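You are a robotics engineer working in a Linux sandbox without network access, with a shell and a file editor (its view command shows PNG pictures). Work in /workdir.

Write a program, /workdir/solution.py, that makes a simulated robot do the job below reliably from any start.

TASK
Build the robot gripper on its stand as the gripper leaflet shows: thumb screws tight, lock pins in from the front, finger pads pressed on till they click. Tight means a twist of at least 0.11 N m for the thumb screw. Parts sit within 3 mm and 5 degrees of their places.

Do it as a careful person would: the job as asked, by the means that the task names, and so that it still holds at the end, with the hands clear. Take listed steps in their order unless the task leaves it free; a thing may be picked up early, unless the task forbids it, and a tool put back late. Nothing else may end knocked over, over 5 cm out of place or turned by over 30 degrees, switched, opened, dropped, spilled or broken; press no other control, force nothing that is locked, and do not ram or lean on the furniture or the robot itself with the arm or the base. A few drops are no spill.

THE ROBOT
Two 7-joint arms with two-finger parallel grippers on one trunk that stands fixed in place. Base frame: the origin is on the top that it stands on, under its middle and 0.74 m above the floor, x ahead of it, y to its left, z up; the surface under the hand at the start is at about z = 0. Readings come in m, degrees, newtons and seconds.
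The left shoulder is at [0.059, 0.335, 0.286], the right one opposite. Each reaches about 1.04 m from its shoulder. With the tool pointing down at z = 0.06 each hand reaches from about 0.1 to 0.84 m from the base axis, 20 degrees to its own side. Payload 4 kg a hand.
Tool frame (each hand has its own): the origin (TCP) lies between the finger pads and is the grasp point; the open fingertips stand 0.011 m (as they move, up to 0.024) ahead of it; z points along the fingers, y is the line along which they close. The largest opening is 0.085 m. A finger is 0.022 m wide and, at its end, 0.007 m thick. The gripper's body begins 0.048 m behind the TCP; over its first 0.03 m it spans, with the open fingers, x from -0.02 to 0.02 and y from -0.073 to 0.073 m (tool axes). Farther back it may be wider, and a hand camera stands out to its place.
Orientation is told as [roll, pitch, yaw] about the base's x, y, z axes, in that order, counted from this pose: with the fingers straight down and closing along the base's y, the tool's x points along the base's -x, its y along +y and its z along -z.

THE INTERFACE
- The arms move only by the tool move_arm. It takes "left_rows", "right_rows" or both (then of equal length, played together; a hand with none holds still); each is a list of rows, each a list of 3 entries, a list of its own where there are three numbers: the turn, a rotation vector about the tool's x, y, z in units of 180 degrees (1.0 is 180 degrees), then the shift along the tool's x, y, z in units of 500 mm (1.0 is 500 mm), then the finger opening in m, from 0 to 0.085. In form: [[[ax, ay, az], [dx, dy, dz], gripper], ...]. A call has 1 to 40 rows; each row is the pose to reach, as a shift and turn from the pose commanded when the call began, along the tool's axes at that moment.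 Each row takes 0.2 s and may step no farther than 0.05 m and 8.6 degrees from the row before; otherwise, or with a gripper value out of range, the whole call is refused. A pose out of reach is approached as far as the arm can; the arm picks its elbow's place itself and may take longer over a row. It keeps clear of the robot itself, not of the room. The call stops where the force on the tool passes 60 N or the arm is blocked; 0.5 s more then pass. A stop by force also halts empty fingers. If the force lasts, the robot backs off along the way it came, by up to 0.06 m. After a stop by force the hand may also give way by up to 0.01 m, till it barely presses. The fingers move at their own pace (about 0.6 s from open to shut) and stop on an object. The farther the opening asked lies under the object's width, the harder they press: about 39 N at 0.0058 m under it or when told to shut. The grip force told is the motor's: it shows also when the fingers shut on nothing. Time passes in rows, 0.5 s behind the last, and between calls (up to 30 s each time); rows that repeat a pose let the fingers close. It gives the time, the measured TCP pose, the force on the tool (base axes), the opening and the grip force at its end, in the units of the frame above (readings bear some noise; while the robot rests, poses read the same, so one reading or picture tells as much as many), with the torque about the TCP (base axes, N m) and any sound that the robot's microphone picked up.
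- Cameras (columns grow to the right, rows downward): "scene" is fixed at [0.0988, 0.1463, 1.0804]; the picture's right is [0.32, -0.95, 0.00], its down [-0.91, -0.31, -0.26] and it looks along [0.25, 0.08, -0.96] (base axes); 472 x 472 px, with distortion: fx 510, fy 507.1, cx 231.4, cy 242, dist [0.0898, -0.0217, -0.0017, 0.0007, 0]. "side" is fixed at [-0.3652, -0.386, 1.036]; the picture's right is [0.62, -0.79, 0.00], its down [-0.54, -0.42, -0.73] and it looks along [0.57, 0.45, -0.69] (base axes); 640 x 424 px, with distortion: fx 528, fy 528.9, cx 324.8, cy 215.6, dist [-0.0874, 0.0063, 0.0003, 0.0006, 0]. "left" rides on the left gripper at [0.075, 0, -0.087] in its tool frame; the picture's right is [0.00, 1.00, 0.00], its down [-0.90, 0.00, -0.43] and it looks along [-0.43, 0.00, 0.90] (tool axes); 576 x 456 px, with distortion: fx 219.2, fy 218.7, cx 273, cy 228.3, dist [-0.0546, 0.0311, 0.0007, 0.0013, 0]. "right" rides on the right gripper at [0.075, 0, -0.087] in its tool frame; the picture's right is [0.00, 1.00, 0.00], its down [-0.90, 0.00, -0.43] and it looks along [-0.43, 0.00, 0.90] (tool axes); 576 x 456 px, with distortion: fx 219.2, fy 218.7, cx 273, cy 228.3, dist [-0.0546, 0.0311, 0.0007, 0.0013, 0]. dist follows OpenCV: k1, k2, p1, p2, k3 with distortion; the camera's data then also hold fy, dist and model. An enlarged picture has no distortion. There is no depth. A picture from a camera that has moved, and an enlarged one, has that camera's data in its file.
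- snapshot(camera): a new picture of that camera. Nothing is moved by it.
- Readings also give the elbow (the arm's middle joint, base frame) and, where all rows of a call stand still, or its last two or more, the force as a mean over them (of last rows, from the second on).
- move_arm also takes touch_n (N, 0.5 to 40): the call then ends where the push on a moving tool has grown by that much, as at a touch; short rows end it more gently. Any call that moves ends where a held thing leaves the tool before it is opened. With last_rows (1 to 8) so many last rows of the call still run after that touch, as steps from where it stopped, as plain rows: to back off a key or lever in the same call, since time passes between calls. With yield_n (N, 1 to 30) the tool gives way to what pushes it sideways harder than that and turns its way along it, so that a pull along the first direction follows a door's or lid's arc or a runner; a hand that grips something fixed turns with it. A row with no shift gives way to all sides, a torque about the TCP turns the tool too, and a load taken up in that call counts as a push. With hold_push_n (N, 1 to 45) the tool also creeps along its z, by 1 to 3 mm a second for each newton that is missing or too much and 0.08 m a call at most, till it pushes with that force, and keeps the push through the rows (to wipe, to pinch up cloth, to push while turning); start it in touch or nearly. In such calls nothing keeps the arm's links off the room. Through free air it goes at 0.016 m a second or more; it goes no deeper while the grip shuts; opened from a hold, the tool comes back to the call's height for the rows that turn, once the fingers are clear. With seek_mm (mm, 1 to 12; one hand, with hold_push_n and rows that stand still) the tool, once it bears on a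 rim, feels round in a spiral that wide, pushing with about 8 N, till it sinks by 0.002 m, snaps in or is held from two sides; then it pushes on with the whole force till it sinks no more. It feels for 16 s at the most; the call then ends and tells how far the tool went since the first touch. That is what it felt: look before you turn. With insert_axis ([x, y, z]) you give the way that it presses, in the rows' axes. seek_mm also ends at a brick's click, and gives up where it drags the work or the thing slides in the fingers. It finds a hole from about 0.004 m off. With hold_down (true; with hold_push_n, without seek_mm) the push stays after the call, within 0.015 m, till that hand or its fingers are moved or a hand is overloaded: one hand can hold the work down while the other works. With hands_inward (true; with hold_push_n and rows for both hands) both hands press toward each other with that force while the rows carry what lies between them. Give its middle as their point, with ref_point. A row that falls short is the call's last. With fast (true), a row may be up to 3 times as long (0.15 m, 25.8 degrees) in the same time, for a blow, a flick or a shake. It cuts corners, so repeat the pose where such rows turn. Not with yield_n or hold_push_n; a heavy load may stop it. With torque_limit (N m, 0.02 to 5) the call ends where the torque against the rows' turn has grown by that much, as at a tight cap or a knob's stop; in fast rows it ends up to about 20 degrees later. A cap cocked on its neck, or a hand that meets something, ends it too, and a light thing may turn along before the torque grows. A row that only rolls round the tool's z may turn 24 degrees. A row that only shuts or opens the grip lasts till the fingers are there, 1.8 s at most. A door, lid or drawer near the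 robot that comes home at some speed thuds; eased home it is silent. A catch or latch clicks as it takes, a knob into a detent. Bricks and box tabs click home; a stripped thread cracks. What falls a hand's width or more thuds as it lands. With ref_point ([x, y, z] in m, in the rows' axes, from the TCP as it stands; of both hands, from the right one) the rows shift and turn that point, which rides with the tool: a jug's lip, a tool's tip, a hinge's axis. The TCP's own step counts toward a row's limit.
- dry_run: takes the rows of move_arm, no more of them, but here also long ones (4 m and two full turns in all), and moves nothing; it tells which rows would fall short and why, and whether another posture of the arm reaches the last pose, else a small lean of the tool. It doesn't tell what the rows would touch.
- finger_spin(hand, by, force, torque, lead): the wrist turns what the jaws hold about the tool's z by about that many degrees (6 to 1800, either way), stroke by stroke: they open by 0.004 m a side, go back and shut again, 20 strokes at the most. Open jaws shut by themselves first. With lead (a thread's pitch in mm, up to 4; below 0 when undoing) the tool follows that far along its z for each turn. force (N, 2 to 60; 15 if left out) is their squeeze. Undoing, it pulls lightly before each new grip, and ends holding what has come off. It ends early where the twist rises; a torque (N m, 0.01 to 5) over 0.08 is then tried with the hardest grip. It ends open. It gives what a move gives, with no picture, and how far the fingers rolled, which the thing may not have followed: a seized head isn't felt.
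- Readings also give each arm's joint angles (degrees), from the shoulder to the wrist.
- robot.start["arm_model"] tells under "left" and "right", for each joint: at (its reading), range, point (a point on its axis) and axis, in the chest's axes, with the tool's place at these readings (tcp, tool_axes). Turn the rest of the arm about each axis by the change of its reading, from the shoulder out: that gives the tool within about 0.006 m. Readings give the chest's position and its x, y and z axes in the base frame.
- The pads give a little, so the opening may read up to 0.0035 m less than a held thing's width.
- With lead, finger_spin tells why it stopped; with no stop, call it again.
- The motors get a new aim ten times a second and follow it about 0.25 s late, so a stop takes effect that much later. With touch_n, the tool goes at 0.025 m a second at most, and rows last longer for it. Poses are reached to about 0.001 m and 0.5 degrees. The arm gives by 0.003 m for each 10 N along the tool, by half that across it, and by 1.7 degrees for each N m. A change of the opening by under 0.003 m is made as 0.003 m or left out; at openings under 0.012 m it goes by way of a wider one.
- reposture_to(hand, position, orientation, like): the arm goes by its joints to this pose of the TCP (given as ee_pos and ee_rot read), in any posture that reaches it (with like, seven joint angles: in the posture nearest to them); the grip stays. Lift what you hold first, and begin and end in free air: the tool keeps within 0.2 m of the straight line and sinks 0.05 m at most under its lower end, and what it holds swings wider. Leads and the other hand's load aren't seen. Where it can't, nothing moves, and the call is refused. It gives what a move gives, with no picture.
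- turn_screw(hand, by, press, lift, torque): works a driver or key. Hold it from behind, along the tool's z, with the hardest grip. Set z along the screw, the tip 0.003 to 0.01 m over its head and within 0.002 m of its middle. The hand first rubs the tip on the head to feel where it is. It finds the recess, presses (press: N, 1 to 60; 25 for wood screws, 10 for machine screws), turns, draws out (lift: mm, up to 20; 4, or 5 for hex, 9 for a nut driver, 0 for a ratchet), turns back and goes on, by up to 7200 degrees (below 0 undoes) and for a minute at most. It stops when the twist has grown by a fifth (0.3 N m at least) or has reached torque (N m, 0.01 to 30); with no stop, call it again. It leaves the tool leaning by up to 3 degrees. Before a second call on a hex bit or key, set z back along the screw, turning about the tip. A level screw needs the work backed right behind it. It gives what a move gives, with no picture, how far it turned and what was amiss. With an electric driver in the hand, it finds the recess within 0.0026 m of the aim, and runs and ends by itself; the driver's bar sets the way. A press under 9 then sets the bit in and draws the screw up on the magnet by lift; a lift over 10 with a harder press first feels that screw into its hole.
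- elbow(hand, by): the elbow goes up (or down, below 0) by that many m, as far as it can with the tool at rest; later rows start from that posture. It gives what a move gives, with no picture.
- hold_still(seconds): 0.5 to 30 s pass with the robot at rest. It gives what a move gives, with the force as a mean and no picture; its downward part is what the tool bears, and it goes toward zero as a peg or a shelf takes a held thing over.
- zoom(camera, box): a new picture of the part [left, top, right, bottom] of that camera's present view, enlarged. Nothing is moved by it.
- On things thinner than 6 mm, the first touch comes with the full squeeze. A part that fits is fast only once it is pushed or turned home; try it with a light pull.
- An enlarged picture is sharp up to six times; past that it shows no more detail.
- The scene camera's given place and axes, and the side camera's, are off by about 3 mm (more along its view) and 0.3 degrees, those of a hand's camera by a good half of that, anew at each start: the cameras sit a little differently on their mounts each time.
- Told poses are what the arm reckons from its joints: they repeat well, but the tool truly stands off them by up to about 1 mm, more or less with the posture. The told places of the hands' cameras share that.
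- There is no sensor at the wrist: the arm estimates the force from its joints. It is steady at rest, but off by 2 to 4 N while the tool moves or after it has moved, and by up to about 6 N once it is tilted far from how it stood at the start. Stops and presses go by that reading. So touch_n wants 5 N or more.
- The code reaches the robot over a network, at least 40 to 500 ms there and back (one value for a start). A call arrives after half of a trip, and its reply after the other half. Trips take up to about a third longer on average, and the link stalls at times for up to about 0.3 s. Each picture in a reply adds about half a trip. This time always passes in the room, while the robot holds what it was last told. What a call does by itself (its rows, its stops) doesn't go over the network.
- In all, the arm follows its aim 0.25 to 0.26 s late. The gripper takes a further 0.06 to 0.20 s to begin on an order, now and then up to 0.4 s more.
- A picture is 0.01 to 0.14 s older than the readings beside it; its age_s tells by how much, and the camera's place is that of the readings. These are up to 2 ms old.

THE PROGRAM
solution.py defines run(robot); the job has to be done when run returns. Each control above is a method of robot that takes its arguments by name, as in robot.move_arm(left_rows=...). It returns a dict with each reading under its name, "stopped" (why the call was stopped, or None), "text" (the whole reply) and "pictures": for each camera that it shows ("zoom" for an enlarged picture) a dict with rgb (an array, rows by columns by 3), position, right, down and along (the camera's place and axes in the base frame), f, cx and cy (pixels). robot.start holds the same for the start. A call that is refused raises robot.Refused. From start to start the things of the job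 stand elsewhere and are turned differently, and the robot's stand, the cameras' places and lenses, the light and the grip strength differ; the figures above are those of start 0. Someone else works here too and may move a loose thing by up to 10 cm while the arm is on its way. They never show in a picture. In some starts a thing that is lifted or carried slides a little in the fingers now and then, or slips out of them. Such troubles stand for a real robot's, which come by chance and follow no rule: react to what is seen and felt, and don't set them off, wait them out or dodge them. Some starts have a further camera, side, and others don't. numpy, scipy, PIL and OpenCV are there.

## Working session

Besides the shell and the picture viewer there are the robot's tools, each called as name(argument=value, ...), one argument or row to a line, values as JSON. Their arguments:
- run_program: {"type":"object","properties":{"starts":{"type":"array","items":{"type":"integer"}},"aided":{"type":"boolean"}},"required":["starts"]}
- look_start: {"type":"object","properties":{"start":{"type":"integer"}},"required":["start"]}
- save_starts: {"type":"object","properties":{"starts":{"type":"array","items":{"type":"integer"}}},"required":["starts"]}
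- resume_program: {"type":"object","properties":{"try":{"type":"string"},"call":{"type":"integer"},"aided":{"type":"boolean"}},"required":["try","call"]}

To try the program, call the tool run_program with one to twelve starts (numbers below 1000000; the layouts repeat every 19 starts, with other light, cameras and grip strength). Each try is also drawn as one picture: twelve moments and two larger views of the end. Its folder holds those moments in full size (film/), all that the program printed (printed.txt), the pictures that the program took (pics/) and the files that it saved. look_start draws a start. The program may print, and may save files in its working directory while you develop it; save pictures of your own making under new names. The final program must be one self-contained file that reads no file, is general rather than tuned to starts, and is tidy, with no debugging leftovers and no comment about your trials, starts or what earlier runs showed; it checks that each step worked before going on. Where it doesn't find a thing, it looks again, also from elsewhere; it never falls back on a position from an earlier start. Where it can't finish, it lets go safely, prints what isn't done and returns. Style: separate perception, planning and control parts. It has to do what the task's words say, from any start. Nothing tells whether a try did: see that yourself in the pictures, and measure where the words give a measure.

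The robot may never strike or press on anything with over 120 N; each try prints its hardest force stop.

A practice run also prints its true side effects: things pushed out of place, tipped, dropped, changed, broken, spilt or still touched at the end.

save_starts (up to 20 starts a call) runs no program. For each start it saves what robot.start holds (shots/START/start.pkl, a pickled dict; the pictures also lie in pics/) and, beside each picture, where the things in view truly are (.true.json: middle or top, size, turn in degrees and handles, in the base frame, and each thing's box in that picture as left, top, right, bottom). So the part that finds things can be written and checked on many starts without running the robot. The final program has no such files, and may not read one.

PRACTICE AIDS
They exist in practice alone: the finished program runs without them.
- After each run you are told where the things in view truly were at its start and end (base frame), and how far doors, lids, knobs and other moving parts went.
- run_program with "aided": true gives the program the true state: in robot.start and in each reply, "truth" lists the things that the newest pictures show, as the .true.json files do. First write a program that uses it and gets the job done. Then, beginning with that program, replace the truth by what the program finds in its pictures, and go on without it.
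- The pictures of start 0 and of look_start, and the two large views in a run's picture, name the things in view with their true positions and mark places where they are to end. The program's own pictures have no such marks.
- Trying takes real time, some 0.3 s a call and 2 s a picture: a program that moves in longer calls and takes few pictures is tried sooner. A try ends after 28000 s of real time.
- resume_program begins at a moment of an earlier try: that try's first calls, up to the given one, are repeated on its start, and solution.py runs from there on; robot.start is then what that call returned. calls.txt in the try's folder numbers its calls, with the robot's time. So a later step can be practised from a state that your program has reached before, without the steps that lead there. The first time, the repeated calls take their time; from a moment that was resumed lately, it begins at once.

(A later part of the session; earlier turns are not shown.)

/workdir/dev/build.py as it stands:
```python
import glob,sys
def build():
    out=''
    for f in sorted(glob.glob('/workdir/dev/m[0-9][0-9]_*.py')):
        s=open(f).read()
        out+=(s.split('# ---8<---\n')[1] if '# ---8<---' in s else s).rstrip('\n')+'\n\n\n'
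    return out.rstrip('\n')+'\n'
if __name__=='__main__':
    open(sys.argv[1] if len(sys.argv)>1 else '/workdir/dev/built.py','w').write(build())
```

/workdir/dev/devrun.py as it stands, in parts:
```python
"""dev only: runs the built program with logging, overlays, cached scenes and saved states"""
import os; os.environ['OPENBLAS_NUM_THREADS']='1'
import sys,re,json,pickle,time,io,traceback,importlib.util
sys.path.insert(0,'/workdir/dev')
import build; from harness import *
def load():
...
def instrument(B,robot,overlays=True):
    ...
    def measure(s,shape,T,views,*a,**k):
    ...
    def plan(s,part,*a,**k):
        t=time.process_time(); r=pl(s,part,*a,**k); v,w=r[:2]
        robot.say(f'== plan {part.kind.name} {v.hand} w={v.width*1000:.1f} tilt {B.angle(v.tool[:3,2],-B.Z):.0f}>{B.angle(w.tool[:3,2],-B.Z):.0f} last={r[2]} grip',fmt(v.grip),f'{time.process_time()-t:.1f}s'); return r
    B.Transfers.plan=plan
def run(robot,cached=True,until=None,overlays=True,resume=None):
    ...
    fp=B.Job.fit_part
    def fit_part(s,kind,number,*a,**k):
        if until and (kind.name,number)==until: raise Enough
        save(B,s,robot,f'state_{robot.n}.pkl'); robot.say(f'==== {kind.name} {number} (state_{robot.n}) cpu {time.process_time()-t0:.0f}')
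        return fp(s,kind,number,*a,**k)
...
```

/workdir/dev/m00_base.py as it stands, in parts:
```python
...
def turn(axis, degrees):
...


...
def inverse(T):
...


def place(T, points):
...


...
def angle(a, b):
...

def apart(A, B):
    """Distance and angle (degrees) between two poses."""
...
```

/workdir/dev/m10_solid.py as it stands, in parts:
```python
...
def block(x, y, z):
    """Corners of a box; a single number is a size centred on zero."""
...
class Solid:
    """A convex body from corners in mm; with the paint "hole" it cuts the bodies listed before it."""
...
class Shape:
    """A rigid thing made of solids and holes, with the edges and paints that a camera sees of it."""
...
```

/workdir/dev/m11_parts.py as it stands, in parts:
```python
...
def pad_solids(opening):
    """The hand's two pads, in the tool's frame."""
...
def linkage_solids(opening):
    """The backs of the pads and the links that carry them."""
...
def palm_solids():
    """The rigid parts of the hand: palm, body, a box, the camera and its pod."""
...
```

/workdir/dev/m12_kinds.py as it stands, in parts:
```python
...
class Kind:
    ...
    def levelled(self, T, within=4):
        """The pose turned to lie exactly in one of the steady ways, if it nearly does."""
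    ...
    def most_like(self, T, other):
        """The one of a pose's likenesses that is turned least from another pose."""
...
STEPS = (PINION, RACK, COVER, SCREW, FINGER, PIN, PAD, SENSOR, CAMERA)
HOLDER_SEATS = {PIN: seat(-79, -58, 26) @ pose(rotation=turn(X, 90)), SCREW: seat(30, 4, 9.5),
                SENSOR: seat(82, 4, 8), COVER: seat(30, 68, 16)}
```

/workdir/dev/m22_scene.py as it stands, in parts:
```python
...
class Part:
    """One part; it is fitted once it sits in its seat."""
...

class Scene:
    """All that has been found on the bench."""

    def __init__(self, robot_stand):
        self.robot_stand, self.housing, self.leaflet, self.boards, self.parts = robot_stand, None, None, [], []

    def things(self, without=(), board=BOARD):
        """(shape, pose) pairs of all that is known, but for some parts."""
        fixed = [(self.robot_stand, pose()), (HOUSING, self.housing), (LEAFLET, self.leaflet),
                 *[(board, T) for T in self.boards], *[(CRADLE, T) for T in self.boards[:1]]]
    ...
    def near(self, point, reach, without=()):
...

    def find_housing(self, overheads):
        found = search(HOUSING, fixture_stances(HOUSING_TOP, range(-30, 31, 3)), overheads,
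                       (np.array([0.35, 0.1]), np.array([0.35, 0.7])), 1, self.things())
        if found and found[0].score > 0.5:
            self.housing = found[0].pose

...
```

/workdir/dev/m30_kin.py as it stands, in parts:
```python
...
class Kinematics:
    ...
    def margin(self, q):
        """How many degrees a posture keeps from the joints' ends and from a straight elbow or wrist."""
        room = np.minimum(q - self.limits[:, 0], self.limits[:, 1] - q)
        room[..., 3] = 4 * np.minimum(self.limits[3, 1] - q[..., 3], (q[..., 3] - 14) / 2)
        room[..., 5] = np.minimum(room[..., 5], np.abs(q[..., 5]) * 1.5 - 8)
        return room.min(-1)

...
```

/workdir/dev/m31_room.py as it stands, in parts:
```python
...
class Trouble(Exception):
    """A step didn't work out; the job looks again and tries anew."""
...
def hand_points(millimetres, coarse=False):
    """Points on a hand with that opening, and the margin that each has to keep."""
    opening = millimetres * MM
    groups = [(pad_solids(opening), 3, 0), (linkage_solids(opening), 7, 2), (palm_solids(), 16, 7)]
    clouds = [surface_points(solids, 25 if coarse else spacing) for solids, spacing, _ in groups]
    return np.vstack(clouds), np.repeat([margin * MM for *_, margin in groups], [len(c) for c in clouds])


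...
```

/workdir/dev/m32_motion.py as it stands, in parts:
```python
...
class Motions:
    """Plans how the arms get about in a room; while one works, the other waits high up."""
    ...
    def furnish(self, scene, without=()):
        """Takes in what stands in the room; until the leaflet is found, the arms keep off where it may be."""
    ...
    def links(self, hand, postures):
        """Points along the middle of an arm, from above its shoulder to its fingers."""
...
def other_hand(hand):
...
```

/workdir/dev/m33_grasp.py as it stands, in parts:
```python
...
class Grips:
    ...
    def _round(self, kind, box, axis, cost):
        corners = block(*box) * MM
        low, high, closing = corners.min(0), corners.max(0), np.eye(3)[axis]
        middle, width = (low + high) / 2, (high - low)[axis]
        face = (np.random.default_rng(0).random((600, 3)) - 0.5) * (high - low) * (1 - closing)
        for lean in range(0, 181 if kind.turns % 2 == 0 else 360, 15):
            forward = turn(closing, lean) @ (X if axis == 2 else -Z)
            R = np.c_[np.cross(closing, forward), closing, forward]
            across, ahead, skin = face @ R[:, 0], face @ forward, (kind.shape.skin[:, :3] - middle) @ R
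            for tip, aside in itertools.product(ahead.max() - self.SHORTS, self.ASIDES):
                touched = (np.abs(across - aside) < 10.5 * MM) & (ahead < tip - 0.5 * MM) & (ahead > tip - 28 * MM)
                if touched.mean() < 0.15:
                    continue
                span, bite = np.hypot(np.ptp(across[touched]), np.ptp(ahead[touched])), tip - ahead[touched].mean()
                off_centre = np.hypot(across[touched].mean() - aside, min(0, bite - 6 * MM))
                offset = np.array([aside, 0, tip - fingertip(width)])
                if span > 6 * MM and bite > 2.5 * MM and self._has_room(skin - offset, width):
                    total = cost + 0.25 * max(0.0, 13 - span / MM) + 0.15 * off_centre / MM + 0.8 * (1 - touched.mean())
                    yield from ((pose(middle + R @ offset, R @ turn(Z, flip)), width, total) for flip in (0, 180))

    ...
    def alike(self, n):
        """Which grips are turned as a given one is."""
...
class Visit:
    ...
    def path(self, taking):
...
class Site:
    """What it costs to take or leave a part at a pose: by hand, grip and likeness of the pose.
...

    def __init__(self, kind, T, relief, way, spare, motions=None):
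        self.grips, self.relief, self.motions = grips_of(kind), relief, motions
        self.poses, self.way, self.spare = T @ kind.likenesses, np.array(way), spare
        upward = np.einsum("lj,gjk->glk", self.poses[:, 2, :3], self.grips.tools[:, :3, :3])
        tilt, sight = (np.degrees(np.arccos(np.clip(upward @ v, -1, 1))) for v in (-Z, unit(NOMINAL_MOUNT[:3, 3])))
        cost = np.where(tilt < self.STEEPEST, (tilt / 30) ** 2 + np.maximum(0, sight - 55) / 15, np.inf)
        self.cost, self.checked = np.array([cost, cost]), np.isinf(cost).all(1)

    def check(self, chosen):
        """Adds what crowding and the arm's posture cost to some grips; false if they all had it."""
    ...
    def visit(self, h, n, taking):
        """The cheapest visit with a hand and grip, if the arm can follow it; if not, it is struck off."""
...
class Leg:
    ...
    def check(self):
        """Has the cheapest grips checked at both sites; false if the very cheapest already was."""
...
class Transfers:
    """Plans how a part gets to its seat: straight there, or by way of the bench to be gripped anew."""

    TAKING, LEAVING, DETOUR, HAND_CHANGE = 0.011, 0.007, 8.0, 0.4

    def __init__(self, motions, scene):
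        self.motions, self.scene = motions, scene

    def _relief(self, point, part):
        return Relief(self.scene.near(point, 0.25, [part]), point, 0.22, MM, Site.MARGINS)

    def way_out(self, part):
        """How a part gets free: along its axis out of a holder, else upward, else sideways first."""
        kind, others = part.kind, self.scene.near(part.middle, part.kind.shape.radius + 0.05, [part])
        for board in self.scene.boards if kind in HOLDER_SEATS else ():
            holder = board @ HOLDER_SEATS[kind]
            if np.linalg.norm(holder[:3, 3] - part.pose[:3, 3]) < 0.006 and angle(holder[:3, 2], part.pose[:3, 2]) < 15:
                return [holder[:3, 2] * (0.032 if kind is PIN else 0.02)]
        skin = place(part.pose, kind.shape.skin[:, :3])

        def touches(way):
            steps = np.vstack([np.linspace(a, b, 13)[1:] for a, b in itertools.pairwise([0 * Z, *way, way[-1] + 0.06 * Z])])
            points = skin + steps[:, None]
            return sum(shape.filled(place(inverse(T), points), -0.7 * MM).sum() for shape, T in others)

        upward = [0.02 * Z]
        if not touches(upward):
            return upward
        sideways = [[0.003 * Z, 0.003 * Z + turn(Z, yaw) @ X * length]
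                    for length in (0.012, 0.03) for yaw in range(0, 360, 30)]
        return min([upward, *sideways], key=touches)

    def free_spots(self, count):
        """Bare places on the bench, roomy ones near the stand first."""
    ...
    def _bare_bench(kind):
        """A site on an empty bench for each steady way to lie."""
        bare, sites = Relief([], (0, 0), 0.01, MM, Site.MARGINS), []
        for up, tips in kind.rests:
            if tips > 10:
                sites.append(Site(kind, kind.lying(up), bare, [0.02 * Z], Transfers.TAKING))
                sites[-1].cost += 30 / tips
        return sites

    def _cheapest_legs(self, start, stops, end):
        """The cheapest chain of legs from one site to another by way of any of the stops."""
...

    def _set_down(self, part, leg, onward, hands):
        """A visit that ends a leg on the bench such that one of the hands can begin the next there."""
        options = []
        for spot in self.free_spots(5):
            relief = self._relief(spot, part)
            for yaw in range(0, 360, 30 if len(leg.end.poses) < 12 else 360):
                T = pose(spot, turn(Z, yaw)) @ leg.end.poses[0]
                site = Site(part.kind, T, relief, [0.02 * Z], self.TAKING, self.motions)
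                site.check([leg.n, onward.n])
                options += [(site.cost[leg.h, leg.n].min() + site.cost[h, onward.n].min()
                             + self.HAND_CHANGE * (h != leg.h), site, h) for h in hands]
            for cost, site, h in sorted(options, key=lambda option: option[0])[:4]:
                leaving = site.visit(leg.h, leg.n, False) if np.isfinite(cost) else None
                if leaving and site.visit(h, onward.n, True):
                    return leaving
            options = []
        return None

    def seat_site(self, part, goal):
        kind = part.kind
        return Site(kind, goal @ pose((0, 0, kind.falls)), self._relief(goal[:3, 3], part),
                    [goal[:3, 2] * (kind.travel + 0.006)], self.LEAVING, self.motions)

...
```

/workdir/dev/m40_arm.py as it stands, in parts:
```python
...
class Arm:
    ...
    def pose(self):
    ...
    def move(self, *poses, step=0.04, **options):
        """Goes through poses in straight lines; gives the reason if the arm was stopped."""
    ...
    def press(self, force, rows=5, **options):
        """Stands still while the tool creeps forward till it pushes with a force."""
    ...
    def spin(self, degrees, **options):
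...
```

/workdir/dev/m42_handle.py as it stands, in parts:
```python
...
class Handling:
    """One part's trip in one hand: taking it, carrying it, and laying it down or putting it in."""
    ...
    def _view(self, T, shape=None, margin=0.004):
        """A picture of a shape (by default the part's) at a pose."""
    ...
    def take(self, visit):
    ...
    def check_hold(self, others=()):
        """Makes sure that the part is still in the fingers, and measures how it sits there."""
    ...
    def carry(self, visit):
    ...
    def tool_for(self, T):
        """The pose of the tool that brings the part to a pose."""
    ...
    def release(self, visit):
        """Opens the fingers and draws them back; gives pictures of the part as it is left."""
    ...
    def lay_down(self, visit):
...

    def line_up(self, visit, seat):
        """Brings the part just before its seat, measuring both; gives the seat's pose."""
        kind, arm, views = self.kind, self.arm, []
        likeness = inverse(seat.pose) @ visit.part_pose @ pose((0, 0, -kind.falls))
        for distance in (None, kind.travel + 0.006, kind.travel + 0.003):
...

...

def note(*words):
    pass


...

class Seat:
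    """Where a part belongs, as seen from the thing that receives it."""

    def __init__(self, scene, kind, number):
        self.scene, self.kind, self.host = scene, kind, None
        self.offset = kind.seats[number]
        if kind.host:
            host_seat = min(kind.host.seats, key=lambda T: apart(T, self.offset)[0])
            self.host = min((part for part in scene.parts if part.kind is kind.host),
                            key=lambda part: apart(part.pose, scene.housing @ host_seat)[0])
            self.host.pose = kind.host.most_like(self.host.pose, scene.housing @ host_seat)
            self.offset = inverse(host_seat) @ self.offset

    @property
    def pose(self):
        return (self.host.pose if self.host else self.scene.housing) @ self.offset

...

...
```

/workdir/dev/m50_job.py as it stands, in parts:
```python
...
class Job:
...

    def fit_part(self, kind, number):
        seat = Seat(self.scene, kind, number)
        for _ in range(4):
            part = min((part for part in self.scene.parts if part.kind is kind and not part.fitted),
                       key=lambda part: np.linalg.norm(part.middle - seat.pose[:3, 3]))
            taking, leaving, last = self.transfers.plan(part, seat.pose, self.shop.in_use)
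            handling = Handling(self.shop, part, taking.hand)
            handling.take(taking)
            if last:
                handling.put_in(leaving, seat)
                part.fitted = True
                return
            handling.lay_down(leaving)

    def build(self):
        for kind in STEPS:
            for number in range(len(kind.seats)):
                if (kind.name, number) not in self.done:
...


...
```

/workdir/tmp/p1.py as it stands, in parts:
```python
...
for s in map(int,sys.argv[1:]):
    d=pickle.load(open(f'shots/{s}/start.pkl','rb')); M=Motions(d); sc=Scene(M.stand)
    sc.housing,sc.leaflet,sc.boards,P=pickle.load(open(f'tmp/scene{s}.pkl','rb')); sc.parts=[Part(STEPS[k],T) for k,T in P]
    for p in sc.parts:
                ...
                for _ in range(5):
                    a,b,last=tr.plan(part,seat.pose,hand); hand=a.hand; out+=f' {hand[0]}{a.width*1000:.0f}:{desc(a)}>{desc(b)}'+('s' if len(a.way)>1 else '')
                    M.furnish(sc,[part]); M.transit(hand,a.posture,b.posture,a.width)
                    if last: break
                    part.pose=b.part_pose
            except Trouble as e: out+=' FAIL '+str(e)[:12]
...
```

```bash
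cd /workdir; cat > tmp/p2.py <<'EOF'
import os; os.environ['OPENBLAS_NUM_THREADS']='1'
import sys,time,pickle,collections; sys.path.insert(0,'/workdir/dev')
from m50_job import *
np.set_printoptions(precision=3,suppress=True,linewidth=200)
def setup(s,name,num):
    d=pickle.load(open(f'shots/{s}/start.pkl','rb')); M=Motions(d); sc=Scene(M.stand)
    sc.housing,sc.leaflet,sc.boards,P=pickle.load(open(f'tmp/scene{s}.pkl','rb')); sc.parts=[Part(STEPS[k],T) for k,T in P]
    for p in sc.parts:
        L=p.kind.levelled(p.pose)
        if L is not None: p.pose=L
    for k in STEPS:
        for n in range(len(k.seats)):
            seat=Seat(sc,k,n); part=min((p for p in sc.parts if p.kind is k and not p.fitted),key=lambda p:np.linalg.norm(p.middle-seat.pose[:3,3]))
            if name in k.name and n==num: return M,sc,part,seat
            part.pose=seat.pose; part.fitted=True
if __name__=='__main__':
  for arg in sys.argv[1:]:
    s,name,num=arg.split(':'); M,sc,part,seat=setup(int(s),name,int(num)); tr=Transfers(M,sc); k=part.kind
    print('==',arg,'housing',sc.housing[:3,3],'part',part.middle,'z',part.pose[:3,2],'y',part.pose[:3,1],'way',np.array(tr.way_out(part)))
    M.furnish(sc); start=Site(k,part.pose,tr._relief(part.middle,part),tr.way_out(part),tr.TAKING,M); end=tr.seat_site(part,seat.pose); g=start.grips
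    for nm,site,taking in (('start',start,True),('end',end,False)):
        site.check(np.arange(len(g.costs))); out=[]
        for h in (0,1):
            seen=np.zeros(len(g.costs),bool); c=site.cost[h].min(1)+g.costs
            for n in np.argsort(c):
                if np.isfinite(c[n]) and not seen[n]:
                    seen|=g.alike(n); l=np.argmin(site.cost[h,n]); t=angle((site.poses[l]@g.tools[n])[:3,2],-Z); ok=site.visit(h,n,taking) is not None
                    out.append(f"{HANDS[h][0]}{g.widths[n]*1000:.0f}{np.round(g.tools[n][:3,2],1).tolist()}t{t:.0f}c{c[n]:.1f}{'' if ok else 'X'}".replace(' ',''))
        print(nm,len(out),' '.join(out[:8]),'...',' '.join([o for o in out if o[0]=='r'][:8]))
EOF
python tmp/p2.py 0:camera:0 1:camera:0 1:lock:1 4:screw:0 4:sensor:0 4:camera:0
```

```text
== 0:camera:0 housing [0.357 0.26  0.07 ] part [ 0.221 -0.011  0.01 ] z [-0.012  1.     0.   ] y [-0. -0.  1.] way [[0.   0.   0.02]]
start 48 l44[0.0,-1.0,0.0]t0c0.7 l44[0.0,-1.0,0.0]t0c0.7 l44[0.0,-1.0,0.3]t15c1.0 l44[0.0,-1.0,0.3]t15c1.3 l44[0.0,-1.0,-0.3]t15c1.3 l44[0.0,-1.0,-0.3]t15c1.4 l44[0.0,-0.9,0.5]t30c2.3 l22[-0.0,-1.0,0.0]t0c3.0 ... r44[0.0,-1.0,0.0]t0c0.7 r44[0.0,-1.0,0.0]t0c0.7 r44[0.0,-1.0,-0.3]t15c1.1 r44[0.0,-1.0,0.3]t15c1.3 r44[0.0,-1.0,0.3]t15c1.3 r44[0.0,-1.0,-0.3]t15c1.3 r44[0.0,-0.9,-0.5]t30c2.2 r22[-0.0,-1.0,0.0]t0c3.0
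end 9 l44[0.0,0.0,-1.0]t0c1.1 l44[0.0,0.0,-1.0]t0c1.5 r44[0.0,0.0,-1.0]t0c1.1 r44[0.0,0.0,-1.0]t0c1.2 r44[0.0,0.3,-1.0]t15c1.4 r44[0.0,0.3,-1.0]t15c1.5 r44[0.0,0.5,-0.9]t30c2.1X r44[0.0,0.5,-0.9]t30c3.1X ... r44[0.0,0.0,-1.0]t0c1.1 r44[0.0,0.0,-1.0]t0c1.2 r44[0.0,0.3,-1.0]t15c1.4 r44[0.0,0.3,-1.0]t15c1.5 r44[0.0,0.5,-0.9]t30c2.1X r44[0.0,0.5,-0.9]t30c3.1X r44[0.0,0.7,-0.7]t45c3.3X
== 1:camera:0 housing [0.308 0.36  0.068] part [0.181 0.39  0.007] z [ 0.556 -0.831 -0.   ] y [-0.  0.  1.] way [[0.   0.   0.02]]
start 8 l18[0.0,-0.7,0.7]t45c5.5 l18[0.0,-0.7,0.7]t45c7.2 l44[0.0,-0.5,0.9]t60c7.8 r44[0.0,-1.0,-0.3]t15c0.9 r44[0.0,-1.0,-0.3]t15c1.6 r44[0.0,-1.0,0.0]t0c2.8X r44[0.0,-1.0,0.0]t0c2.8X r44[0.0,-0.9,-0.5]t30c2.8 ... r44[0.0,-1.0,-0.3]t15c0.9 r44[0.0,-1.0,-0.3]t15c1.6 r44[0.0,-1.0,0.0]t0c2.8X r44[0.0,-1.0,0.0]t0c2.8X r44[0.0,-0.9,-0.5]t30c2.8
end 2 r44[0.0,0.3,-1.0]t15c1.5X r44[0.0,0.3,-1.0]t15c2.8X ... r44[0.0,0.3,-1.0]t15c1.5X r44[0.0,0.3,-1.0]t15c2.8X
== 1:lock:1 housing [0.308 0.36  0.068] part [0.237 0.675 0.025] z [-1.    -0.005  0.001] y [0.001 0.001 1.   ] way [[-0.032 -0.    -0.   ]]
start 13 l13[0.0,1.0,-0.3]t15c2.0 l13[0.0,1.0,-0.3]t15c2.0 l13[0.0,1.0,-0.0]t0c2.6 l13[0.0,1.0,-0.0]t0c2.6 l13[0.0,0.9,-0.5]t30c2.7 l13[0.0,1.0,0.3]t15c3.1 l13[0.0,1.0,0.3]t15c3.6 l13[0.0,0.9,-0.5]t30c3.7 ... 
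end 6 l13[0.0,1.0,-0.0]t15c2.5X l13[0.0,1.0,-0.0]t15c3.7X r13[0.0,1.0,-0.3]t15c1.7 r13[0.0,1.0,-0.0]t15c2.3 r13[0.0,1.0,-0.0]t0c2.9X r13[0.0,0.9,-0.5]t33c4.4X ... r13[0.0,1.0,-0.3]t15c1.7 r13[0.0,1.0,-0.0]t15c2.3 r13[0.0,1.0,-0.0]t0c2.9X r13[0.0,0.9,-0.5]t33c4.4X
== 4:screw:0 housing [0.308 0.31  0.069] part [0.241 0.597 0.017] z [-0.553 -0.833  0.   ] y [-0.826  0.548  0.131] way [[0.   0.   0.02]]
start 10 l20[0.0,1.0,-0.0]t8c1.1 l20[0.0,1.0,-0.0]t8c1.1 l20[0.0,1.0,0.3]t17c2.5 l20[0.0,1.0,0.3]t17c2.6 l20[0.0,0.9,0.5]t31c4.1 l20[0.0,0.9,0.5]t31c4.9 l20[0.0,0.7,0.7]t45c10.4 l20[0.0,0.7,0.7]t45c11.9 ... r20[0.0,0.7,-0.7]t45c4.3X r20[0.0,0.7,-0.7]t45c6.4X
end 18 l20[0.0,0.3,-1.0]t15c0.3 l20[0.0,0.0,-1.0]t0c0.3 l20[0.0,0.0,-1.0]t0c0.3 l20[0.0,0.3,-1.0]t15c0.3 l20[0.0,0.5,-0.9]t30c1.0 l20[0.0,0.5,-0.9]t30c2.0 l20[0.0,0.7,-0.7]t45c2.5 l20[0.0,0.7,-0.7]t45c4.3 ... r20[0.0,0.3,-1.0]t15c0.3 r20[0.0,0.3,-1.0]t15c0.3 r20[0.0,0.5,-0.9]t30c1.0 r20[0.0,0.5,-0.9]t30c2.0 r20[0.0,0.7,-0.7]t45c2.3 r20[0.0,0.7,-0.7]t45c4.3 r20[0.0,0.9,-0.5]t60c5.0 r20[0.0,0.9,-0.5]t60c8.3
== 4:sensor:0 housing [0.308 0.31  0.069] part [0.292 0.463 0.033] z [-0.  0.  1.] y [1.    0.002 0.   ] way [[0.   0.   0.02]]
start 20 l12[0.0,0.0,-1.0]t0c0.3 l12[0.0,0.0,-1.0]t0c0.3 l12[0.0,0.3,-1.0]t15c0.3 l12[0.0,0.3,-1.0]t15c0.5 l10[0.0,0.0,-1.0]t0c0.6 l10[0.0,0.0,-1.0]t0c0.6 l10[-0.3,0.0,-1.0]t15c0.6 l10[-0.3,0.0,-1.0]t15c0.6 ... 
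end 2 r12[0.0,0.3,-1.0]t15c3.4X r12[0.0,0.3,-1.0]t15c4.8X ... r12[0.0,0.3,-1.0]t15c3.4X r12[0.0,0.3,-1.0]t15c4.8X
== 4:camera:0 housing [0.308 0.31  0.069] part [0.36  0.384 0.014] z [-0.72   0.686 -0.105] y [0.02  0.171 0.985] way [[0.    0.    0.003]
 [0.012 0.    0.003]]
start 11 l18[0.0,-0.9,0.5]t25c3.1 l18[0.0,-1.0,0.3]t12c3.7 l18[0.0,-1.0,0.3]t12c3.7 l18[0.0,-0.9,0.5]t25c3.7 l18[0.0,-0.7,0.7]t40c4.0 l18[0.0,-0.7,0.7]t40c6.5 l18[0.0,-0.5,0.9]t54c6.9X l22[-0.0,-1.0,0.0]t10c8.5 ... 
end 4 r44[0.0,0.0,-1.0]t0c1.1 r44[0.0,0.0,-1.0]t0c1.2 r44[0.0,0.3,-1.0]t15c1.4 r44[0.0,0.3,-1.0]t15c2.8 ... r44[0.0,0.0,-1.0]t0c1.1 r44[0.0,0.0,-1.0]t0c1.2 r44[0.0,0.3,-1.0]t15c1.4 r44[0.0,0.3,-1.0]t15c2.8
```

```bash
cd /workdir; cat > tmp/k3.py <<'EOF'
from p2 import *
for s in range(19):
    d=pickle.load(open(f'shots/{s}/start.pkl','rb')); M=Motions(d); H,_,B,P=pickle.load(open(f'tmp/scene{s}.pkl','rb'))
    if s==0: print(M.arms['left'].limits.T, M.arms['left'].upper,M.arms['left'].fore,M.arms['left'].wrist)
    out=f'L{s} H {H[:2,3]} sh {M.arms["left"].shoulder} |'
    for nm,p in (('cam',(0,-38,28)),('sL',(-62,-33,28)),('sR',(62,-33,28)),('pinL',(-35,-25,33))):
        out+=f' {nm}'
        for h in HANDS:
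            a=M.arms[h]; w=place(H,np.array(p)*MM)+a.wrist*Z; r=np.linalg.norm(w-a.shoulder); c=(r*r-a.upper**2-a.fore**2)/(2*a.upper*a.fore); out+=f' {np.degrees(np.arccos(np.clip(c,-1,1))):.0f}'
    cam=[T for k,T in P if k==8][0]
    print(out,'| cam at',cam[:3,3],'holder',place(B[0],[0,-0.06,0])[:2])
EOF
cd tmp; sed -i "s#f'shots#f'/workdir/shots#; s#f'tmp/#f'/workdir/tmp/#" p2.py k3.py; python k3.py
```

```text
[[-175. -126. -175.    2. -175. -117. -175.]
 [ 175.  126.  175.  145.  175.  117.  175.]] 0.420821583619923 0.3143822392232505 0.3095001054168298
L0 H [0.357 0.26 ] sh [0.06  0.335 0.286] | cam 135 53 sL 136 24 sR 131 69 pinL 134 37 | cam at [ 0.221 -0.014  0.01 ] holder [ 0.299 -0.009]
L1 H [0.308 0.36 ] sh [0.06  0.335 0.285] | cam 145 0 sL 142 0 sR 144 45 pinL 141 0 | cam at [0.179 0.393 0.007] holder [0.141 0.117]
L2 H [0.358 0.06 ] sh [0.06  0.336 0.286] | cam 116 98 sL 123 86 sR 107 108 pinL 119 90 | cam at [0.101 0.099 0.008] holder [ 0.302 -0.158]
L3 H [0.358 0.06 ] sh [0.06  0.335 0.286] | cam 116 98 sL 123 86 sR 107 108 pinL 119 90 | cam at [0.472 0.125 0.008] holder [ 0.309 -0.157]
L4 H [0.308 0.31 ] sh [0.06  0.335 0.286] | cam 145 41 sL 144 0 sR 142 62 pinL 143 17 | cam at [0.363 0.381 0.014] holder [0.249 0.089]
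L5 H [0.308 0.01 ] sh [0.06  0.335 0.286] | cam 115 112 sL 123 101 sR 104 121 pinL 118 104 | cam at [0.377 0.072 0.006] holder [ 0.243 -0.284]
L6 H [ 0.357 -0.039] sh [0.06  0.336 0.286] | cam 102 114 sL 111 104 sR 90 121 pinL 106 107 | cam at [ 0.148 -0.247  0.016] holder [ 0.197 -0.265]
L7 H [0.359 0.061] sh [0.06  0.335 0.286] | cam 116 98 sL 123 86 sR 107 107 pinL 119 90 | cam at [0.481 0.003 0.009] holder [ 0.301 -0.209]
L8 H [0.357 0.061] sh [0.06  0.335 0.286] | cam 117 98 sL 124 86 sR 107 108 pinL 119 90 | cam at [ 0.261 -0.333  0.008] holder [ 0.303 -0.186]
L9 H [ 0.358 -0.14 ] sh [0.06  0.335 0.286] | cam 83 126 sL 94 118 sR 68 131 pinL 88 120 | cam at [ 0.505 -0.171  0.008] holder [ 0.205 -0.383]
L10 H [0.357 0.06 ] sh [0.06  0.335 0.286] | cam 117 98 sL 123 86 sR 107 108 pinL 119 90 | cam at [0.261 0.072 0.01 ] holder [ 0.181 -0.125]
L11 H [0.357 0.06 ] sh [0.06  0.335 0.286] | cam 117 98 sL 123 86 sR 107 108 pinL 119 90 | cam at [ 0.268 -0.02   0.01 ] holder [ 0.305 -0.211]
L12 H [0.357 0.309] sh [0.06  0.335 0.286] | cam 137 33 sL 136 0 sR 134 56 pinL 135 0 | cam at [0.479 0.062 0.01 ] holder [0.235 0.119]
L13 H [0.359 0.21 ] sh [0.06  0.335 0.286] | cam 132 67 sL 135 47 sR 126 81 pinL 132 55 | cam at [0.212 0.126 0.009] holder [ 0.21  -0.073]
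L14 H [ 0.357 -0.14 ] sh [0.06  0.335 0.286] | cam 83 126 sL 94 118 sR 68 131 pinL 88 120 | cam at [ 0.257 -0.175  0.007] holder [ 0.269 -0.395]
L15 H [0.259 0.06 ] sh [0.06  0.335 0.286] | cam 127 107 sL 136 95 sR 117 118 pinL 131 100 | cam at [ 0.147 -0.21   0.008] holder [ 0.223 -0.201]
L16 H [ 0.358 -0.14 ] sh [0.06  0.335 0.286] | cam 83 126 sL 94 118 sR 68 131 pinL 88 120 | cam at [ 0.172 -0.172  0.006] holder [ 0.289 -0.368]
L17 H [0.358 0.411] sh [0.06  0.336 0.286] | cam 135 0 sL 130 0 sR 136 0 pinL 131 0 | cam at [0.17  0.121 0.008] holder [0.295 0.14 ]
L18 H [ 0.257 -0.04 ] sh [0.06  0.335 0.286] | cam 111 124 sL 121 114 sR 99 133 pinL 116 117 | cam at [ 0.193 -0.441  0.007] holder [ 0.228 -0.239]
```

```bash
cd /workdir; cat > tmp/k4.py <<'EOF'
from p2 import *
for s in range(19):
    try: M,sc,part,seat=setup(s,'camera',0)
    except Exception as e: print(s,e); continue
    tr=Transfers(M,sc); k=part.kind; M.furnish(sc); out=f'L{s}'
    for yaw in (0,180):
        T=sc.boards[0]@pose((0,-0.06,0.024),turn(Z,yaw))@pose((0,-0.005,0))
        site=tr.seat_site(part,T); g=site.grips; out+=f' |yaw{yaw}'
        for lean in (0,30,45,60):
            sel=np.flatnonzero((g.widths>0.04)&(np.abs(g.tools[:,:3,2]-[0,-np.sin(np.radians(lean)),-np.cos(np.radians(lean))]).max(1)<0.01)); site.check(sel); out+=f' {lean}:'
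            for h in (0,1):
                for _ in range(2):
                    n=sel[np.argmin(site.cost[h,sel,0]+g.costs[sel])]; c=site.cost[h,n,0]+g.costs[n]
                    if site.visit(h,n,False): out+=f'{HANDS[h][0]}{c:.1f}'; break
    print(out,flush=True)
EOF
cd tmp; python k4.py
```

```text
L0 |yaw0 0:l0.0r0.0 30:l1.0r1.0 45:l2.4r2.5 60:r10.6 |yaw180 0:l0.0r0.0 30:l1.0r1.0 45: 60:
L1 |yaw0 0:l3.9r0.0 30:l1.3r1.0 45:l2.5r2.3 60:l4.6r4.1 |yaw180 0:l2.8r0.0 30:r1.0 45:r2.3 60:l8.3
L2 |yaw0 0:l0.0r0.1 30:l1.0r1.3 45:r2.5 60: |yaw180 0:l0.0r0.0 30:l1.0 45:l2.3 60:l4.3
L3 |yaw0 0:l0.1r0.1 30:l1.0r1.3 45:l2.3r2.8 60: |yaw180 0:l0.1r0.1 30:l1.0 45: 60:l4.1
L4 |yaw0 0:l0.0r0.0 30:l1.3r1.0 45:l2.5r2.3 60: |yaw180 0:l0.0r0.0 30:l2.8r1.0 45: 60:
L5 |yaw0 0:l0.1 30:l1.1r1.5 45:l2.3r2.8 60: |yaw180 0:l0.1 30: 45: 60:
L6 |yaw0 0:l0.0 30:l1.0r1.3 45:r2.8 60:r4.6 |yaw180 0:l0.0 30: 45: 60:
L7 |yaw0 0:l0.0r0.3 30:l1.0r1.4 45:r2.8 60: |yaw180 0:l0.0r0.3 30:l1.0 45: 60:
L8 |yaw0 0:l0.1r0.3 30:l2.1r1.4 45:r2.6 60:r4.6 |yaw180 0:l0.1r0.3 30:l1.2 45:l2.3 60:l4.2
L9 |yaw0 0: 30:r1.3 45:r2.8 60:r4.6 |yaw180 0: 30: 45: 60:
10 min() iterable argument is empty
L11 |yaw0 0:l0.0r0.3 30:r1.3 45:r2.8 60:r4.6 |yaw180 0:l0.0r0.3 30:l1.0 45:l2.3 60:l4.0
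L12 |yaw0 0:l0.3r0.1 30:l1.4r1.1 45:l2.8r2.4 60:l4.9r4.4 |yaw180 0:l0.3r0.1 30:r1.1 45:r2.4 60:r4.0
13 min() iterable argument is empty
L14 |yaw0 0: 30:r1.5 45:r2.8 60: |yaw180 0:r3.9 30: 45: 60:
L15 |yaw0 0:l0.0 30:l1.0r1.3 45:l2.3r2.8 60:r4.6 |yaw180 0:l0.0 30: 45: 60:l4.0
L16 |yaw0 0:r3.4 30:r1.5 45:r2.8 60:r4.6 |yaw180 0:r2.2 30: 45: 60:
L17 |yaw0 0:l0.0r0.0 30:l1.3r1.0 45:l2.8r2.3 60: |yaw180 0:l0.0r0.0 30:r1.0 45:r2.3 60:r4.0
L18 |yaw0 0:l0.0 30:l1.0r1.3 45: 60: |yaw180 0:l0.0 30: 45: 60:
```

```bash
cd /workdir; cat > dev/ed.py <<'EOF'
"""dev only: small edits"""
import glob
def path(f): return glob.glob(f'/workdir/dev/{f}*.py')[0]
def sub(f,a,b,n=1):
    f=path(f); s=open(f).read(); assert s.count(a)>=1,(f,a); assert n==0 or s.count(a)==1,('many',f,a); open(f,'w').write(s.replace(a,b))
def span(f,a,b,new):
    f=path(f); s=open(f).read(); i=s.index(a); j=s.index(b,i+1) if b else len(s); open(f,'w').write(s[:i]+new+s[j:])
EOF
python - <<'EOF'
import sys; sys.path.insert(0,'dev')
from ed import *
sub('m33','for lean in range(0, 181 if kind.turns % 2 == 0 else 360, 15):','for lean in (7, *(range(0, 181, 15) if kind.turns % 2 == 0 else (-7, *range(0, 360, 15)))):')
sub('m33','0.011, 0.007, 8.0, 0.4','0.011, 0.005, 8.0, 0.4')
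sub('m31','groups = [(pad_solids(opening), 3, 0), (linkage_solids(opening), 7, 2), (palm_solids(), 16, 7)]',
 'links = linkage_solids(opening)\n    groups = [(pad_solids(opening) + links[:2], 3, 0), (links[2:], 7, 2), (palm_solids(), 16, 7)]')
sub('m30','4 * np.minimum(self.limits[3, 1] - q[..., 3], (q[..., 3] - 14) / 2)','np.minimum(4 * (self.limits[3, 1] - q[..., 3]) + 2, 2 * (q[..., 3] - 14))')
sub('m33','if tips > 10:','if tips > (6 if kind.turns > 12 else 10):')
# seats
s=open('dev/m42_handle.py').read(); open('dev/m42_handle.py','w').write(s[:s.index('\n\nclass Seat:')])
sub('m12','''HOLDER_SEATS = {PIN: seat(-79, -58, 26) @ pose(rotation=turn(X, 90)), SCREW: seat(30, 4, 9.5),
                SENSOR: seat(82, 4, 8), COVER: seat(30, 68, 16)}''','''HOLDER_SEATS = {PIN: seat(-79, -58, 26) @ pose(rotation=turn(X, 90)), SCREW: seat(30, 4, 9.5),
                SENSOR: seat(82, 4, 8), COVER: seat(30, 68, 16)}
CRADLE_SEATS = [seat(0, -65, 24), seat(0, -55, 24, 180)]''')
sub('m22','''class Scene:
''','''class Seat:
    """A place that a part is put into: an offset from the pose of a shape that can be measured.

    host is the part that has this shape, if it is one; push is the force with which it goes home.
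    """

    def __init__(self, shape, base, offset, push, host=None):
        self.shape, self.base, self.offset, self.push, self.host = shape, base, offset, push, host

    @property
    def pose(self):
        return self.base @ self.offset


class Scene:
''')
sub('m22','''    def find_housing(''','''    def seat(self, kind, number):
        """One of the places where a kind of part belongs."""
        offset = kind.seats[number]
        if kind.host is None:
            return Seat(HOUSING, self.housing, offset, kind.push)
        host_seat = min(kind.host.seats, key=lambda T: apart(T, offset)[0])
        host = min((part for part in self.parts if part.kind is kind.host),
                   key=lambda part: apart(part.pose, self.housing @ host_seat)[0])
        host.pose = kind.host.most_like(host.pose, self.housing @ host_seat)
        return Seat(kind.host.shape, host.pose, inverse(host_seat) @ offset, kind.push, host)

    def holders(self, kind):
        """The places on the boards that are made to hold a kind of part."""
        if kind is CAMERA:
            return [Seat(CRADLE, board, offset, 0) for board in self.boards[:1] for offset in CRADLE_SEATS]
        return [Seat(HOLDERS, board, HOLDER_SEATS[kind], 0) for board in self.boards if kind in (PIN, SCREW, SENSOR)]

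    def find_housing(''')
span('m33','        for board in self.scene.boards if kind in HOLDER_SEATS else ():','        skin = place(part.pose','''        for holder in self.scene.holders(kind):
            if apart(holder.pose, part.pose)[0] < 0.008 and angle(holder.pose[:3, 2], part.pose[:3, 2]) < 15:
                return [holder.pose[:3, 2] * (kind.travel + 0.006)]
''')
sub('m33','''    def __init__(self, kind, T, relief, way, spare, motions=None):
        self.grips, self.relief, self.motions = grips_of(kind), relief, motions''','''    def __init__(self, kind, T, relief, way, spare, motions=None, seat=None):
        self.grips, self.relief, self.motions, self.seat = grips_of(kind), relief, motions, seat''')
span('m33','    def seat_site(',None,'''    def seat_site(self, part, seat):
        kind, goal = part.kind, seat.pose
        return Site(kind, goal @ pose((0, 0, kind.falls)), self._relief(goal[:3, 3], part),
                    [goal[:3, 2] * (kind.travel + 0.006)], self.LEAVING if seat.push else self.TAKING, self.motions, seat)

    def _stops(self, part):
        """Where a part can be left to be gripped anew: in an empty holder, or on the bench."""
        empty = [holder for holder in self.scene.holders(part.kind) if all(
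            np.linalg.norm(other.middle - holder.pose[:3, 3]) > 0.5 * other.kind.shape.radius + 0.02
            for other in self.scene.parts)]
        return [self.seat_site(part, holder) for holder in empty] + self._bare_bench(part.kind)

    def plan(self, part, seat, hand_in_use, shunned=()):
        """The next leg of a part's way to its seat: a visit to take it and one to leave it.

        Also gives the seat or holder that it is left in (None: on the bench).
        shunned are poses of the tool that have failed to take it.
        """
        kind, grips = part.kind, grips_of(part.kind)
        self.motions.furnish(self.scene)
        start = Site(kind, part.pose, self._relief(part.middle, part), self.way_out(part), self.TAKING, self.motions)
        start.cost[HANDS.index(other_hand(hand_in_use))] += self.HAND_CHANGE
        for T in shunned:
            start.cost += 3 * (np.abs(start.poses @ grips.tools[:, None] - T)[..., :3, :].max((2, 3)) < 0.05)
        end, stops = self.seat_site(part, seat), self._stops(part)
        for _ in range(600):
            legs = self._cheapest_legs(start, stops, end)
            first = legs[0]
            if any(np.isinf(leg.cost) for leg in legs):
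                break
            if any([leg.check() for leg in legs]):
                continue
            visits = [site.visit(leg.h, leg.n, site is leg.start)
                      for leg in legs for site in (leg.start, leg.end) if site.motions]
            if not all(visits):
                continue
            leaving = visits[1] if first.end.seat else self._set_down(part, first, legs[1])
            if leaving:
                return visits[0], leaving, first.end.seat
            start.cost[first.h, grips.alike(first.n)] = np.inf
        raise Trouble(f"no way found to move the {kind.name}")
''')
span('m33','    def _set_down(','    def seat_site(','''    def _set_down(self, part, leg, onward):
        """A visit that ends a leg on the bench such that the next leg can begin there."""
        for spot in self.free_spots(6):
            relief, options = self._relief(spot, part), []
            for yaw in range(0, 360, 30):
                T = pose(spot, turn(Z, yaw)) @ leg.end.poses[0]
                site = Site(part.kind, T, relief, [0.02 * Z], self.TAKING, self.motions)
                site.check([leg.n, onward.n])
                options += [(site.cost[leg.h, leg.n].min() + site.cost[h, onward.n].min()
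                             + self.HAND_CHANGE * (h != leg.h), site, h)
                            for h in ([onward.h] if onward.end.seat else [0, 1])]
            for cost, site, h in sorted(options, key=lambda option: option[0])[:4]:
                leaving = site.visit(leg.h, leg.n, False) if np.isfinite(cost) else None
                if leaving and site.visit(h, onward.n, True):
                    return leaving
        return None

''')
EOF
sed -i 's/seat=Seat(sc,k,n)/seat=sc.seat(k,n)/; s/tr.plan(part,seat.pose,hand)/tr.plan(part,seat,hand)/; s/if last: break/if last is seat: break/; s/+(.s. if len(a.way)>1 else ..)/+("s" if len(a.way)>1 else "")+("H" if last and last is not seat else "")/; s/part.pose=b.part_pose/part.pose=b.part_pose@pose((0,0,-k.falls if last else 0))/' tmp/p1.py
sed -i 's/seat=Seat(sc,k,n)/seat=sc.seat(k,n)/; s/seat_site(part,seat.pose)/seat_site(part,seat)/' tmp/p2.py
sed -i '/^for k in STEPS:$/,/^print()$/d' tmp/p1.py
(python tmp/p1.py 0 1 2 3 4 5 6 7 8 9 > tmp/o1.txt 2>&1 &  python tmp/p1.py 10 11 12 13 14 15 16 17 18 > tmp/o2.txt 2>&1; wait); cat tmp/o1.txt tmp/o2.txt | sed -E 's/ [lr][0-9]+:0>0( \|| [0-9]+s)/\1/g; s/\| +(pinion|rack|cover|screw|finger|ck pin|er pad|sensor) \|/|/g; s/\| +(pinion|rack|cover|screw|finger|ck pin|er pad|sensor) \|/|/g'
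```

```text
L0 | rack r12:16>7 |  screw l20:7>7 |  screw l20:7>7 | ck pin r13:15>15 | ck pin l13:15>0 | er pad r21:7>7 | camera r44:45>45H 19s
L1 | rack l16:30>30 |  screw l20:7>7 |  screw l20:7>7 | finger l19:7>7 | ck pin r13:21>21 | ck pin l13:0>30 | er pad l15:7>7 | er pad l15:7>7 | sensor l10:7>7 | camera r44:15>15 r44:30>60H l44:7>7(12s) 24s
L2 | pinion l14:7>7 |  screw r20:7>7 |  screw r20:7>7 | ck pin l13:15>15 | ck pin r13:21>15 | er pad r15:7>7 | camera r44:0>0 l44:30>60H 14s
L3 | cover |  screw r20:7>7 |  screw r20:7>7 | ck pin l13:15>15 | ck pin r13:21>15 | er pad r15:7>7 | camera l44:30>60H 12s
L4 | rack l16:7>7 |  screw l20:8>18 l20:29>45(6s) |  screw l20:7>7 | ck pin r13:15>15 | ck pin l13:0>15 | er pad l15:15>15 | sensor l12:7>7 | camera l18:12>15s l44:45>45H r44:0>0(9s) 28s
L5 | rack l16:7>7 | cover r54:7>7 |  screw r20:7>7 |  screw r20:31>60 | ck pin l13:0>15 | ck pin r13:30>15 | sensor | camera r44:10>15 l44:45>45H 15s
L6 | cover l54:7>7 |  screw l20:7>7 |  screw l20:7>7 | ck pin l13:15>15 | ck pin r13:15>0 | er pad l15:7>7 | sensor r12:15>15 | camera l44:24>15 r44:30>60H 12s
L7 | rack l12:3>7 |  screw l20:7>7 |  screw l20:7>7 | ck pin l13:15>15 | ck pin l13:15>0 | er pad l15:7>7 | camera l44:0>0 r44:45>45H 11s
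L8 | cover |  screw l20:45>45 l20:31>60(6s) |  screw l20:7>7 | ck pin l13:15>15 | ck pin r13:21>15 | er pad r15:7>7 | camera r44:45>45H 18s
L9 | cover r54:7>7 |  screw r20:7>7 |  screw r20:7>7 | ck pin l13:30>15 | er pad r15:15>15 | camera r22:45>57 l20:21>30H r44:15>15 16s
L10 | pinion l14:7>7 | rack l16:4>0 |  screw l20:7>7 |  screw l20:7>7 | ck pin l13:21>15 | ck pin r13:15>0 | sensor | camera l18:0>0 l44:30>60H FAIL no clear way(7s) 22s
L11 | rack l12:10>0 | cover l54:7>7 |  screw l20:7>7 |  screw l20:7>7 | ck pin l13:15>15 | ck pin r13:21>15 | er pad r15:7>7 | camera r44:0>0 l44:30>60H 15s
L12 | pinion r14:7>7 | rack l16:37>30 |  screw l20:7>7 |  screw l20:7>7 | finger l19:7>7 | ck pin l13:15>15 | er pad l15:7>7 | sensor l10:7>7 | camera l44:30>60H 16s
L13 | pinion l14:7>7 | rack l12:7>0 |  screw l20:7>7 |  screw l20:7>7 | ck pin l13:21>21 | er pad l15:7>7 | camera l44:30>60H 16s
L14 | rack l12:7>7 |  screw r20:7>7 |  screw r20:7>7 | ck pin l13:21>15 | ck pin l13:21>15 | er pad r15:7>7 | camera l44:0>0 r44:45>45H r44:7>7(13s) 27s
L15 | pinion l14:7>7 | rack r12:30>30 | cover r54:7>7 |  screw r20:7>7 |  screw r20:7>7 | finger r19:7>7 | ck pin r13:21>15 | ck pin r13:45>0 | sensor | camera l44:30>60H 17s
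L16 | rack r12:6>0 |  screw r20:7>7 |  screw l20:60>31 r20:31>60 | ck pin l13:21>15 | ck pin l13:21>15 | er pad r15:7>7 | camera l44:0>0 r44:30>60H r44:7>7 19s
L17 | pinion l14:17>7 | rack l16:30>30 |  screw l20:7>7 |  screw l20:7>7 | ck pin l13:15>15 | sensor l10:7>7 | camera r44:30>60H 14s
L18 | pinion l14:7>7 | rack l12:7>7 | rack r12:15>15 | cover r54:7>7 |  screw r20:7>7 |  screw r20:7>7 | ck pin l13:15>15 | ck pin r13:21>15 | sensor l12:7>7 | camera l22:15>15 l44:60>30H 17s
```

```bash
cd /workdir; python - <<'EOF'
import sys; sys.path.insert(0,'dev')
from ed import *
sub('m33','(tilt / 30) ** 2 + np.maximum(0, sight - 55) / 15','(tilt / 36) ** 2 + tilt / 45 + np.maximum(0, sight - 55) / 15')
span('m42','    def line_up(','def note(','''    def _measure_seat(self, seat, views):
        spread = (1, 1, 0.6, 0.5, 0.5, 1) if seat.host else (1, 1, 0.6, 0.1, 0.1, 0.3)
        found = self.scene.measure(seat.shape, seat.base, views, spread, [self.part], 1.5 * MM)
        if found.edges > 0.4:
            seat.base = found.pose

    def line_up(self, visit, seat):
        """Brings the part just before its seat, measuring both; gives the seat's pose."""
        kind, arm, views = self.kind, self.arm, []
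        likeness = inverse(seat.pose) @ visit.part_pose @ pose((0, 0, -kind.falls))
        for distance in (None, kind.travel + 0.006):
            if distance:
                arm.move(self.tool_for(seat.pose @ likeness @ pose((0, 0, distance))))
                self.check_hold(self.scene.near(seat.pose[:3, 3], 0.05, [self.part]))
            views.append(self._view(seat.pose, SEAT_FRAME))
            self._measure_seat(seat, views)
        return seat.pose @ likeness

    def short_of(self, goal):
        """How far the part still is from a pose, along the way in."""
        return float(((self.arm.pose @ self.held)[:3, 3] - goal[:3, 3]) @ goal[:3, 2])

    def put_in(self, visit, seat):
        kind, arm = self.kind, self.arm
        self.carry(visit)
        goal = self.line_up(visit, seat)
        arm.move(self.tool_for(goal @ pose((0, 0, kind.travel + 0.002))))
        inward = (arm.pose[:3, :3].T @ -goal[:3, 2]).tolist()
        arm.move(self.tool_for(goal @ pose((0, 0, -0.001))), step=0.0015, touch_n=6)
        note("touch", self.short_of(goal), inverse(goal) @ arm.pose @ self.held)
        if self.short_of(goal) > kind.falls + 0.0015 or seat.push > 12:
            arm.press(max(seat.push, 8), seek_mm=2, insert_axis=inward)
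            note("seek", self.short_of(goal), inverse(goal) @ arm.pose @ self.held)
            self.check_hold(self.scene.near(seat.pose[:3, 3], 0.05, [self.part]))
        if kind is SCREW:
            for _ in range(3):
                arm.spin(1800, lead=1.0, torque=0.2)
                note("spin", self.short_of(goal), inverse(goal) @ arm.pose @ self.held)
                found = self.scene.measure(kind.shape, arm.pose @ self.held, [self._view(goal)], (0.3, 0.3, 3, 1, 1, 2), [self.part])
                note("screw", found.score, inverse(goal) @ found.pose)
        views = self.release(visit)
        found = self.scene.measure(kind.shape, self.part.pose, views, (1, 1, 2, 1, 1, 2), [self.part])
        self.part.pose = found.pose
        note("left", found.score, inverse(goal) @ found.pose)


SEAT_FRAME = Shape([Solid(block(60, 60, (-10, 30)), "steel")])


''')
span('m50','    def fit_part(','    def build(','''    def fit_part(self, kind, number):
        seat = self.scene.seat(kind, number)
        for _ in range(4):
            part = min((part for part in self.scene.parts if part.kind is kind and not part.fitted),
                       key=lambda part: np.linalg.norm(part.middle - seat.pose[:3, 3]))
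            taking, leaving, stop = self.transfers.plan(part, seat, self.shop.in_use)
            handling = Handling(self.shop, part, taking.hand)
            handling.take(taking)
            if stop:
                handling.put_in(leaving, stop)
            else:
                handling.lay_down(leaving)
            if stop is seat:
                part.fitted = True
                return

''')
sub('devrun',"last={r[2]} grip'","to={'bench' if r[2] is None else 'seat' if r[2].push else 'holder'} grip'")
EOF
cat > solution.py <<'EOF'
import sys; sys.path.insert(0,'/workdir/dev')
import devrun
def run(robot): devrun.run(robot,until=('thumb screw',1))
EOF
```

```text
(no output)
```

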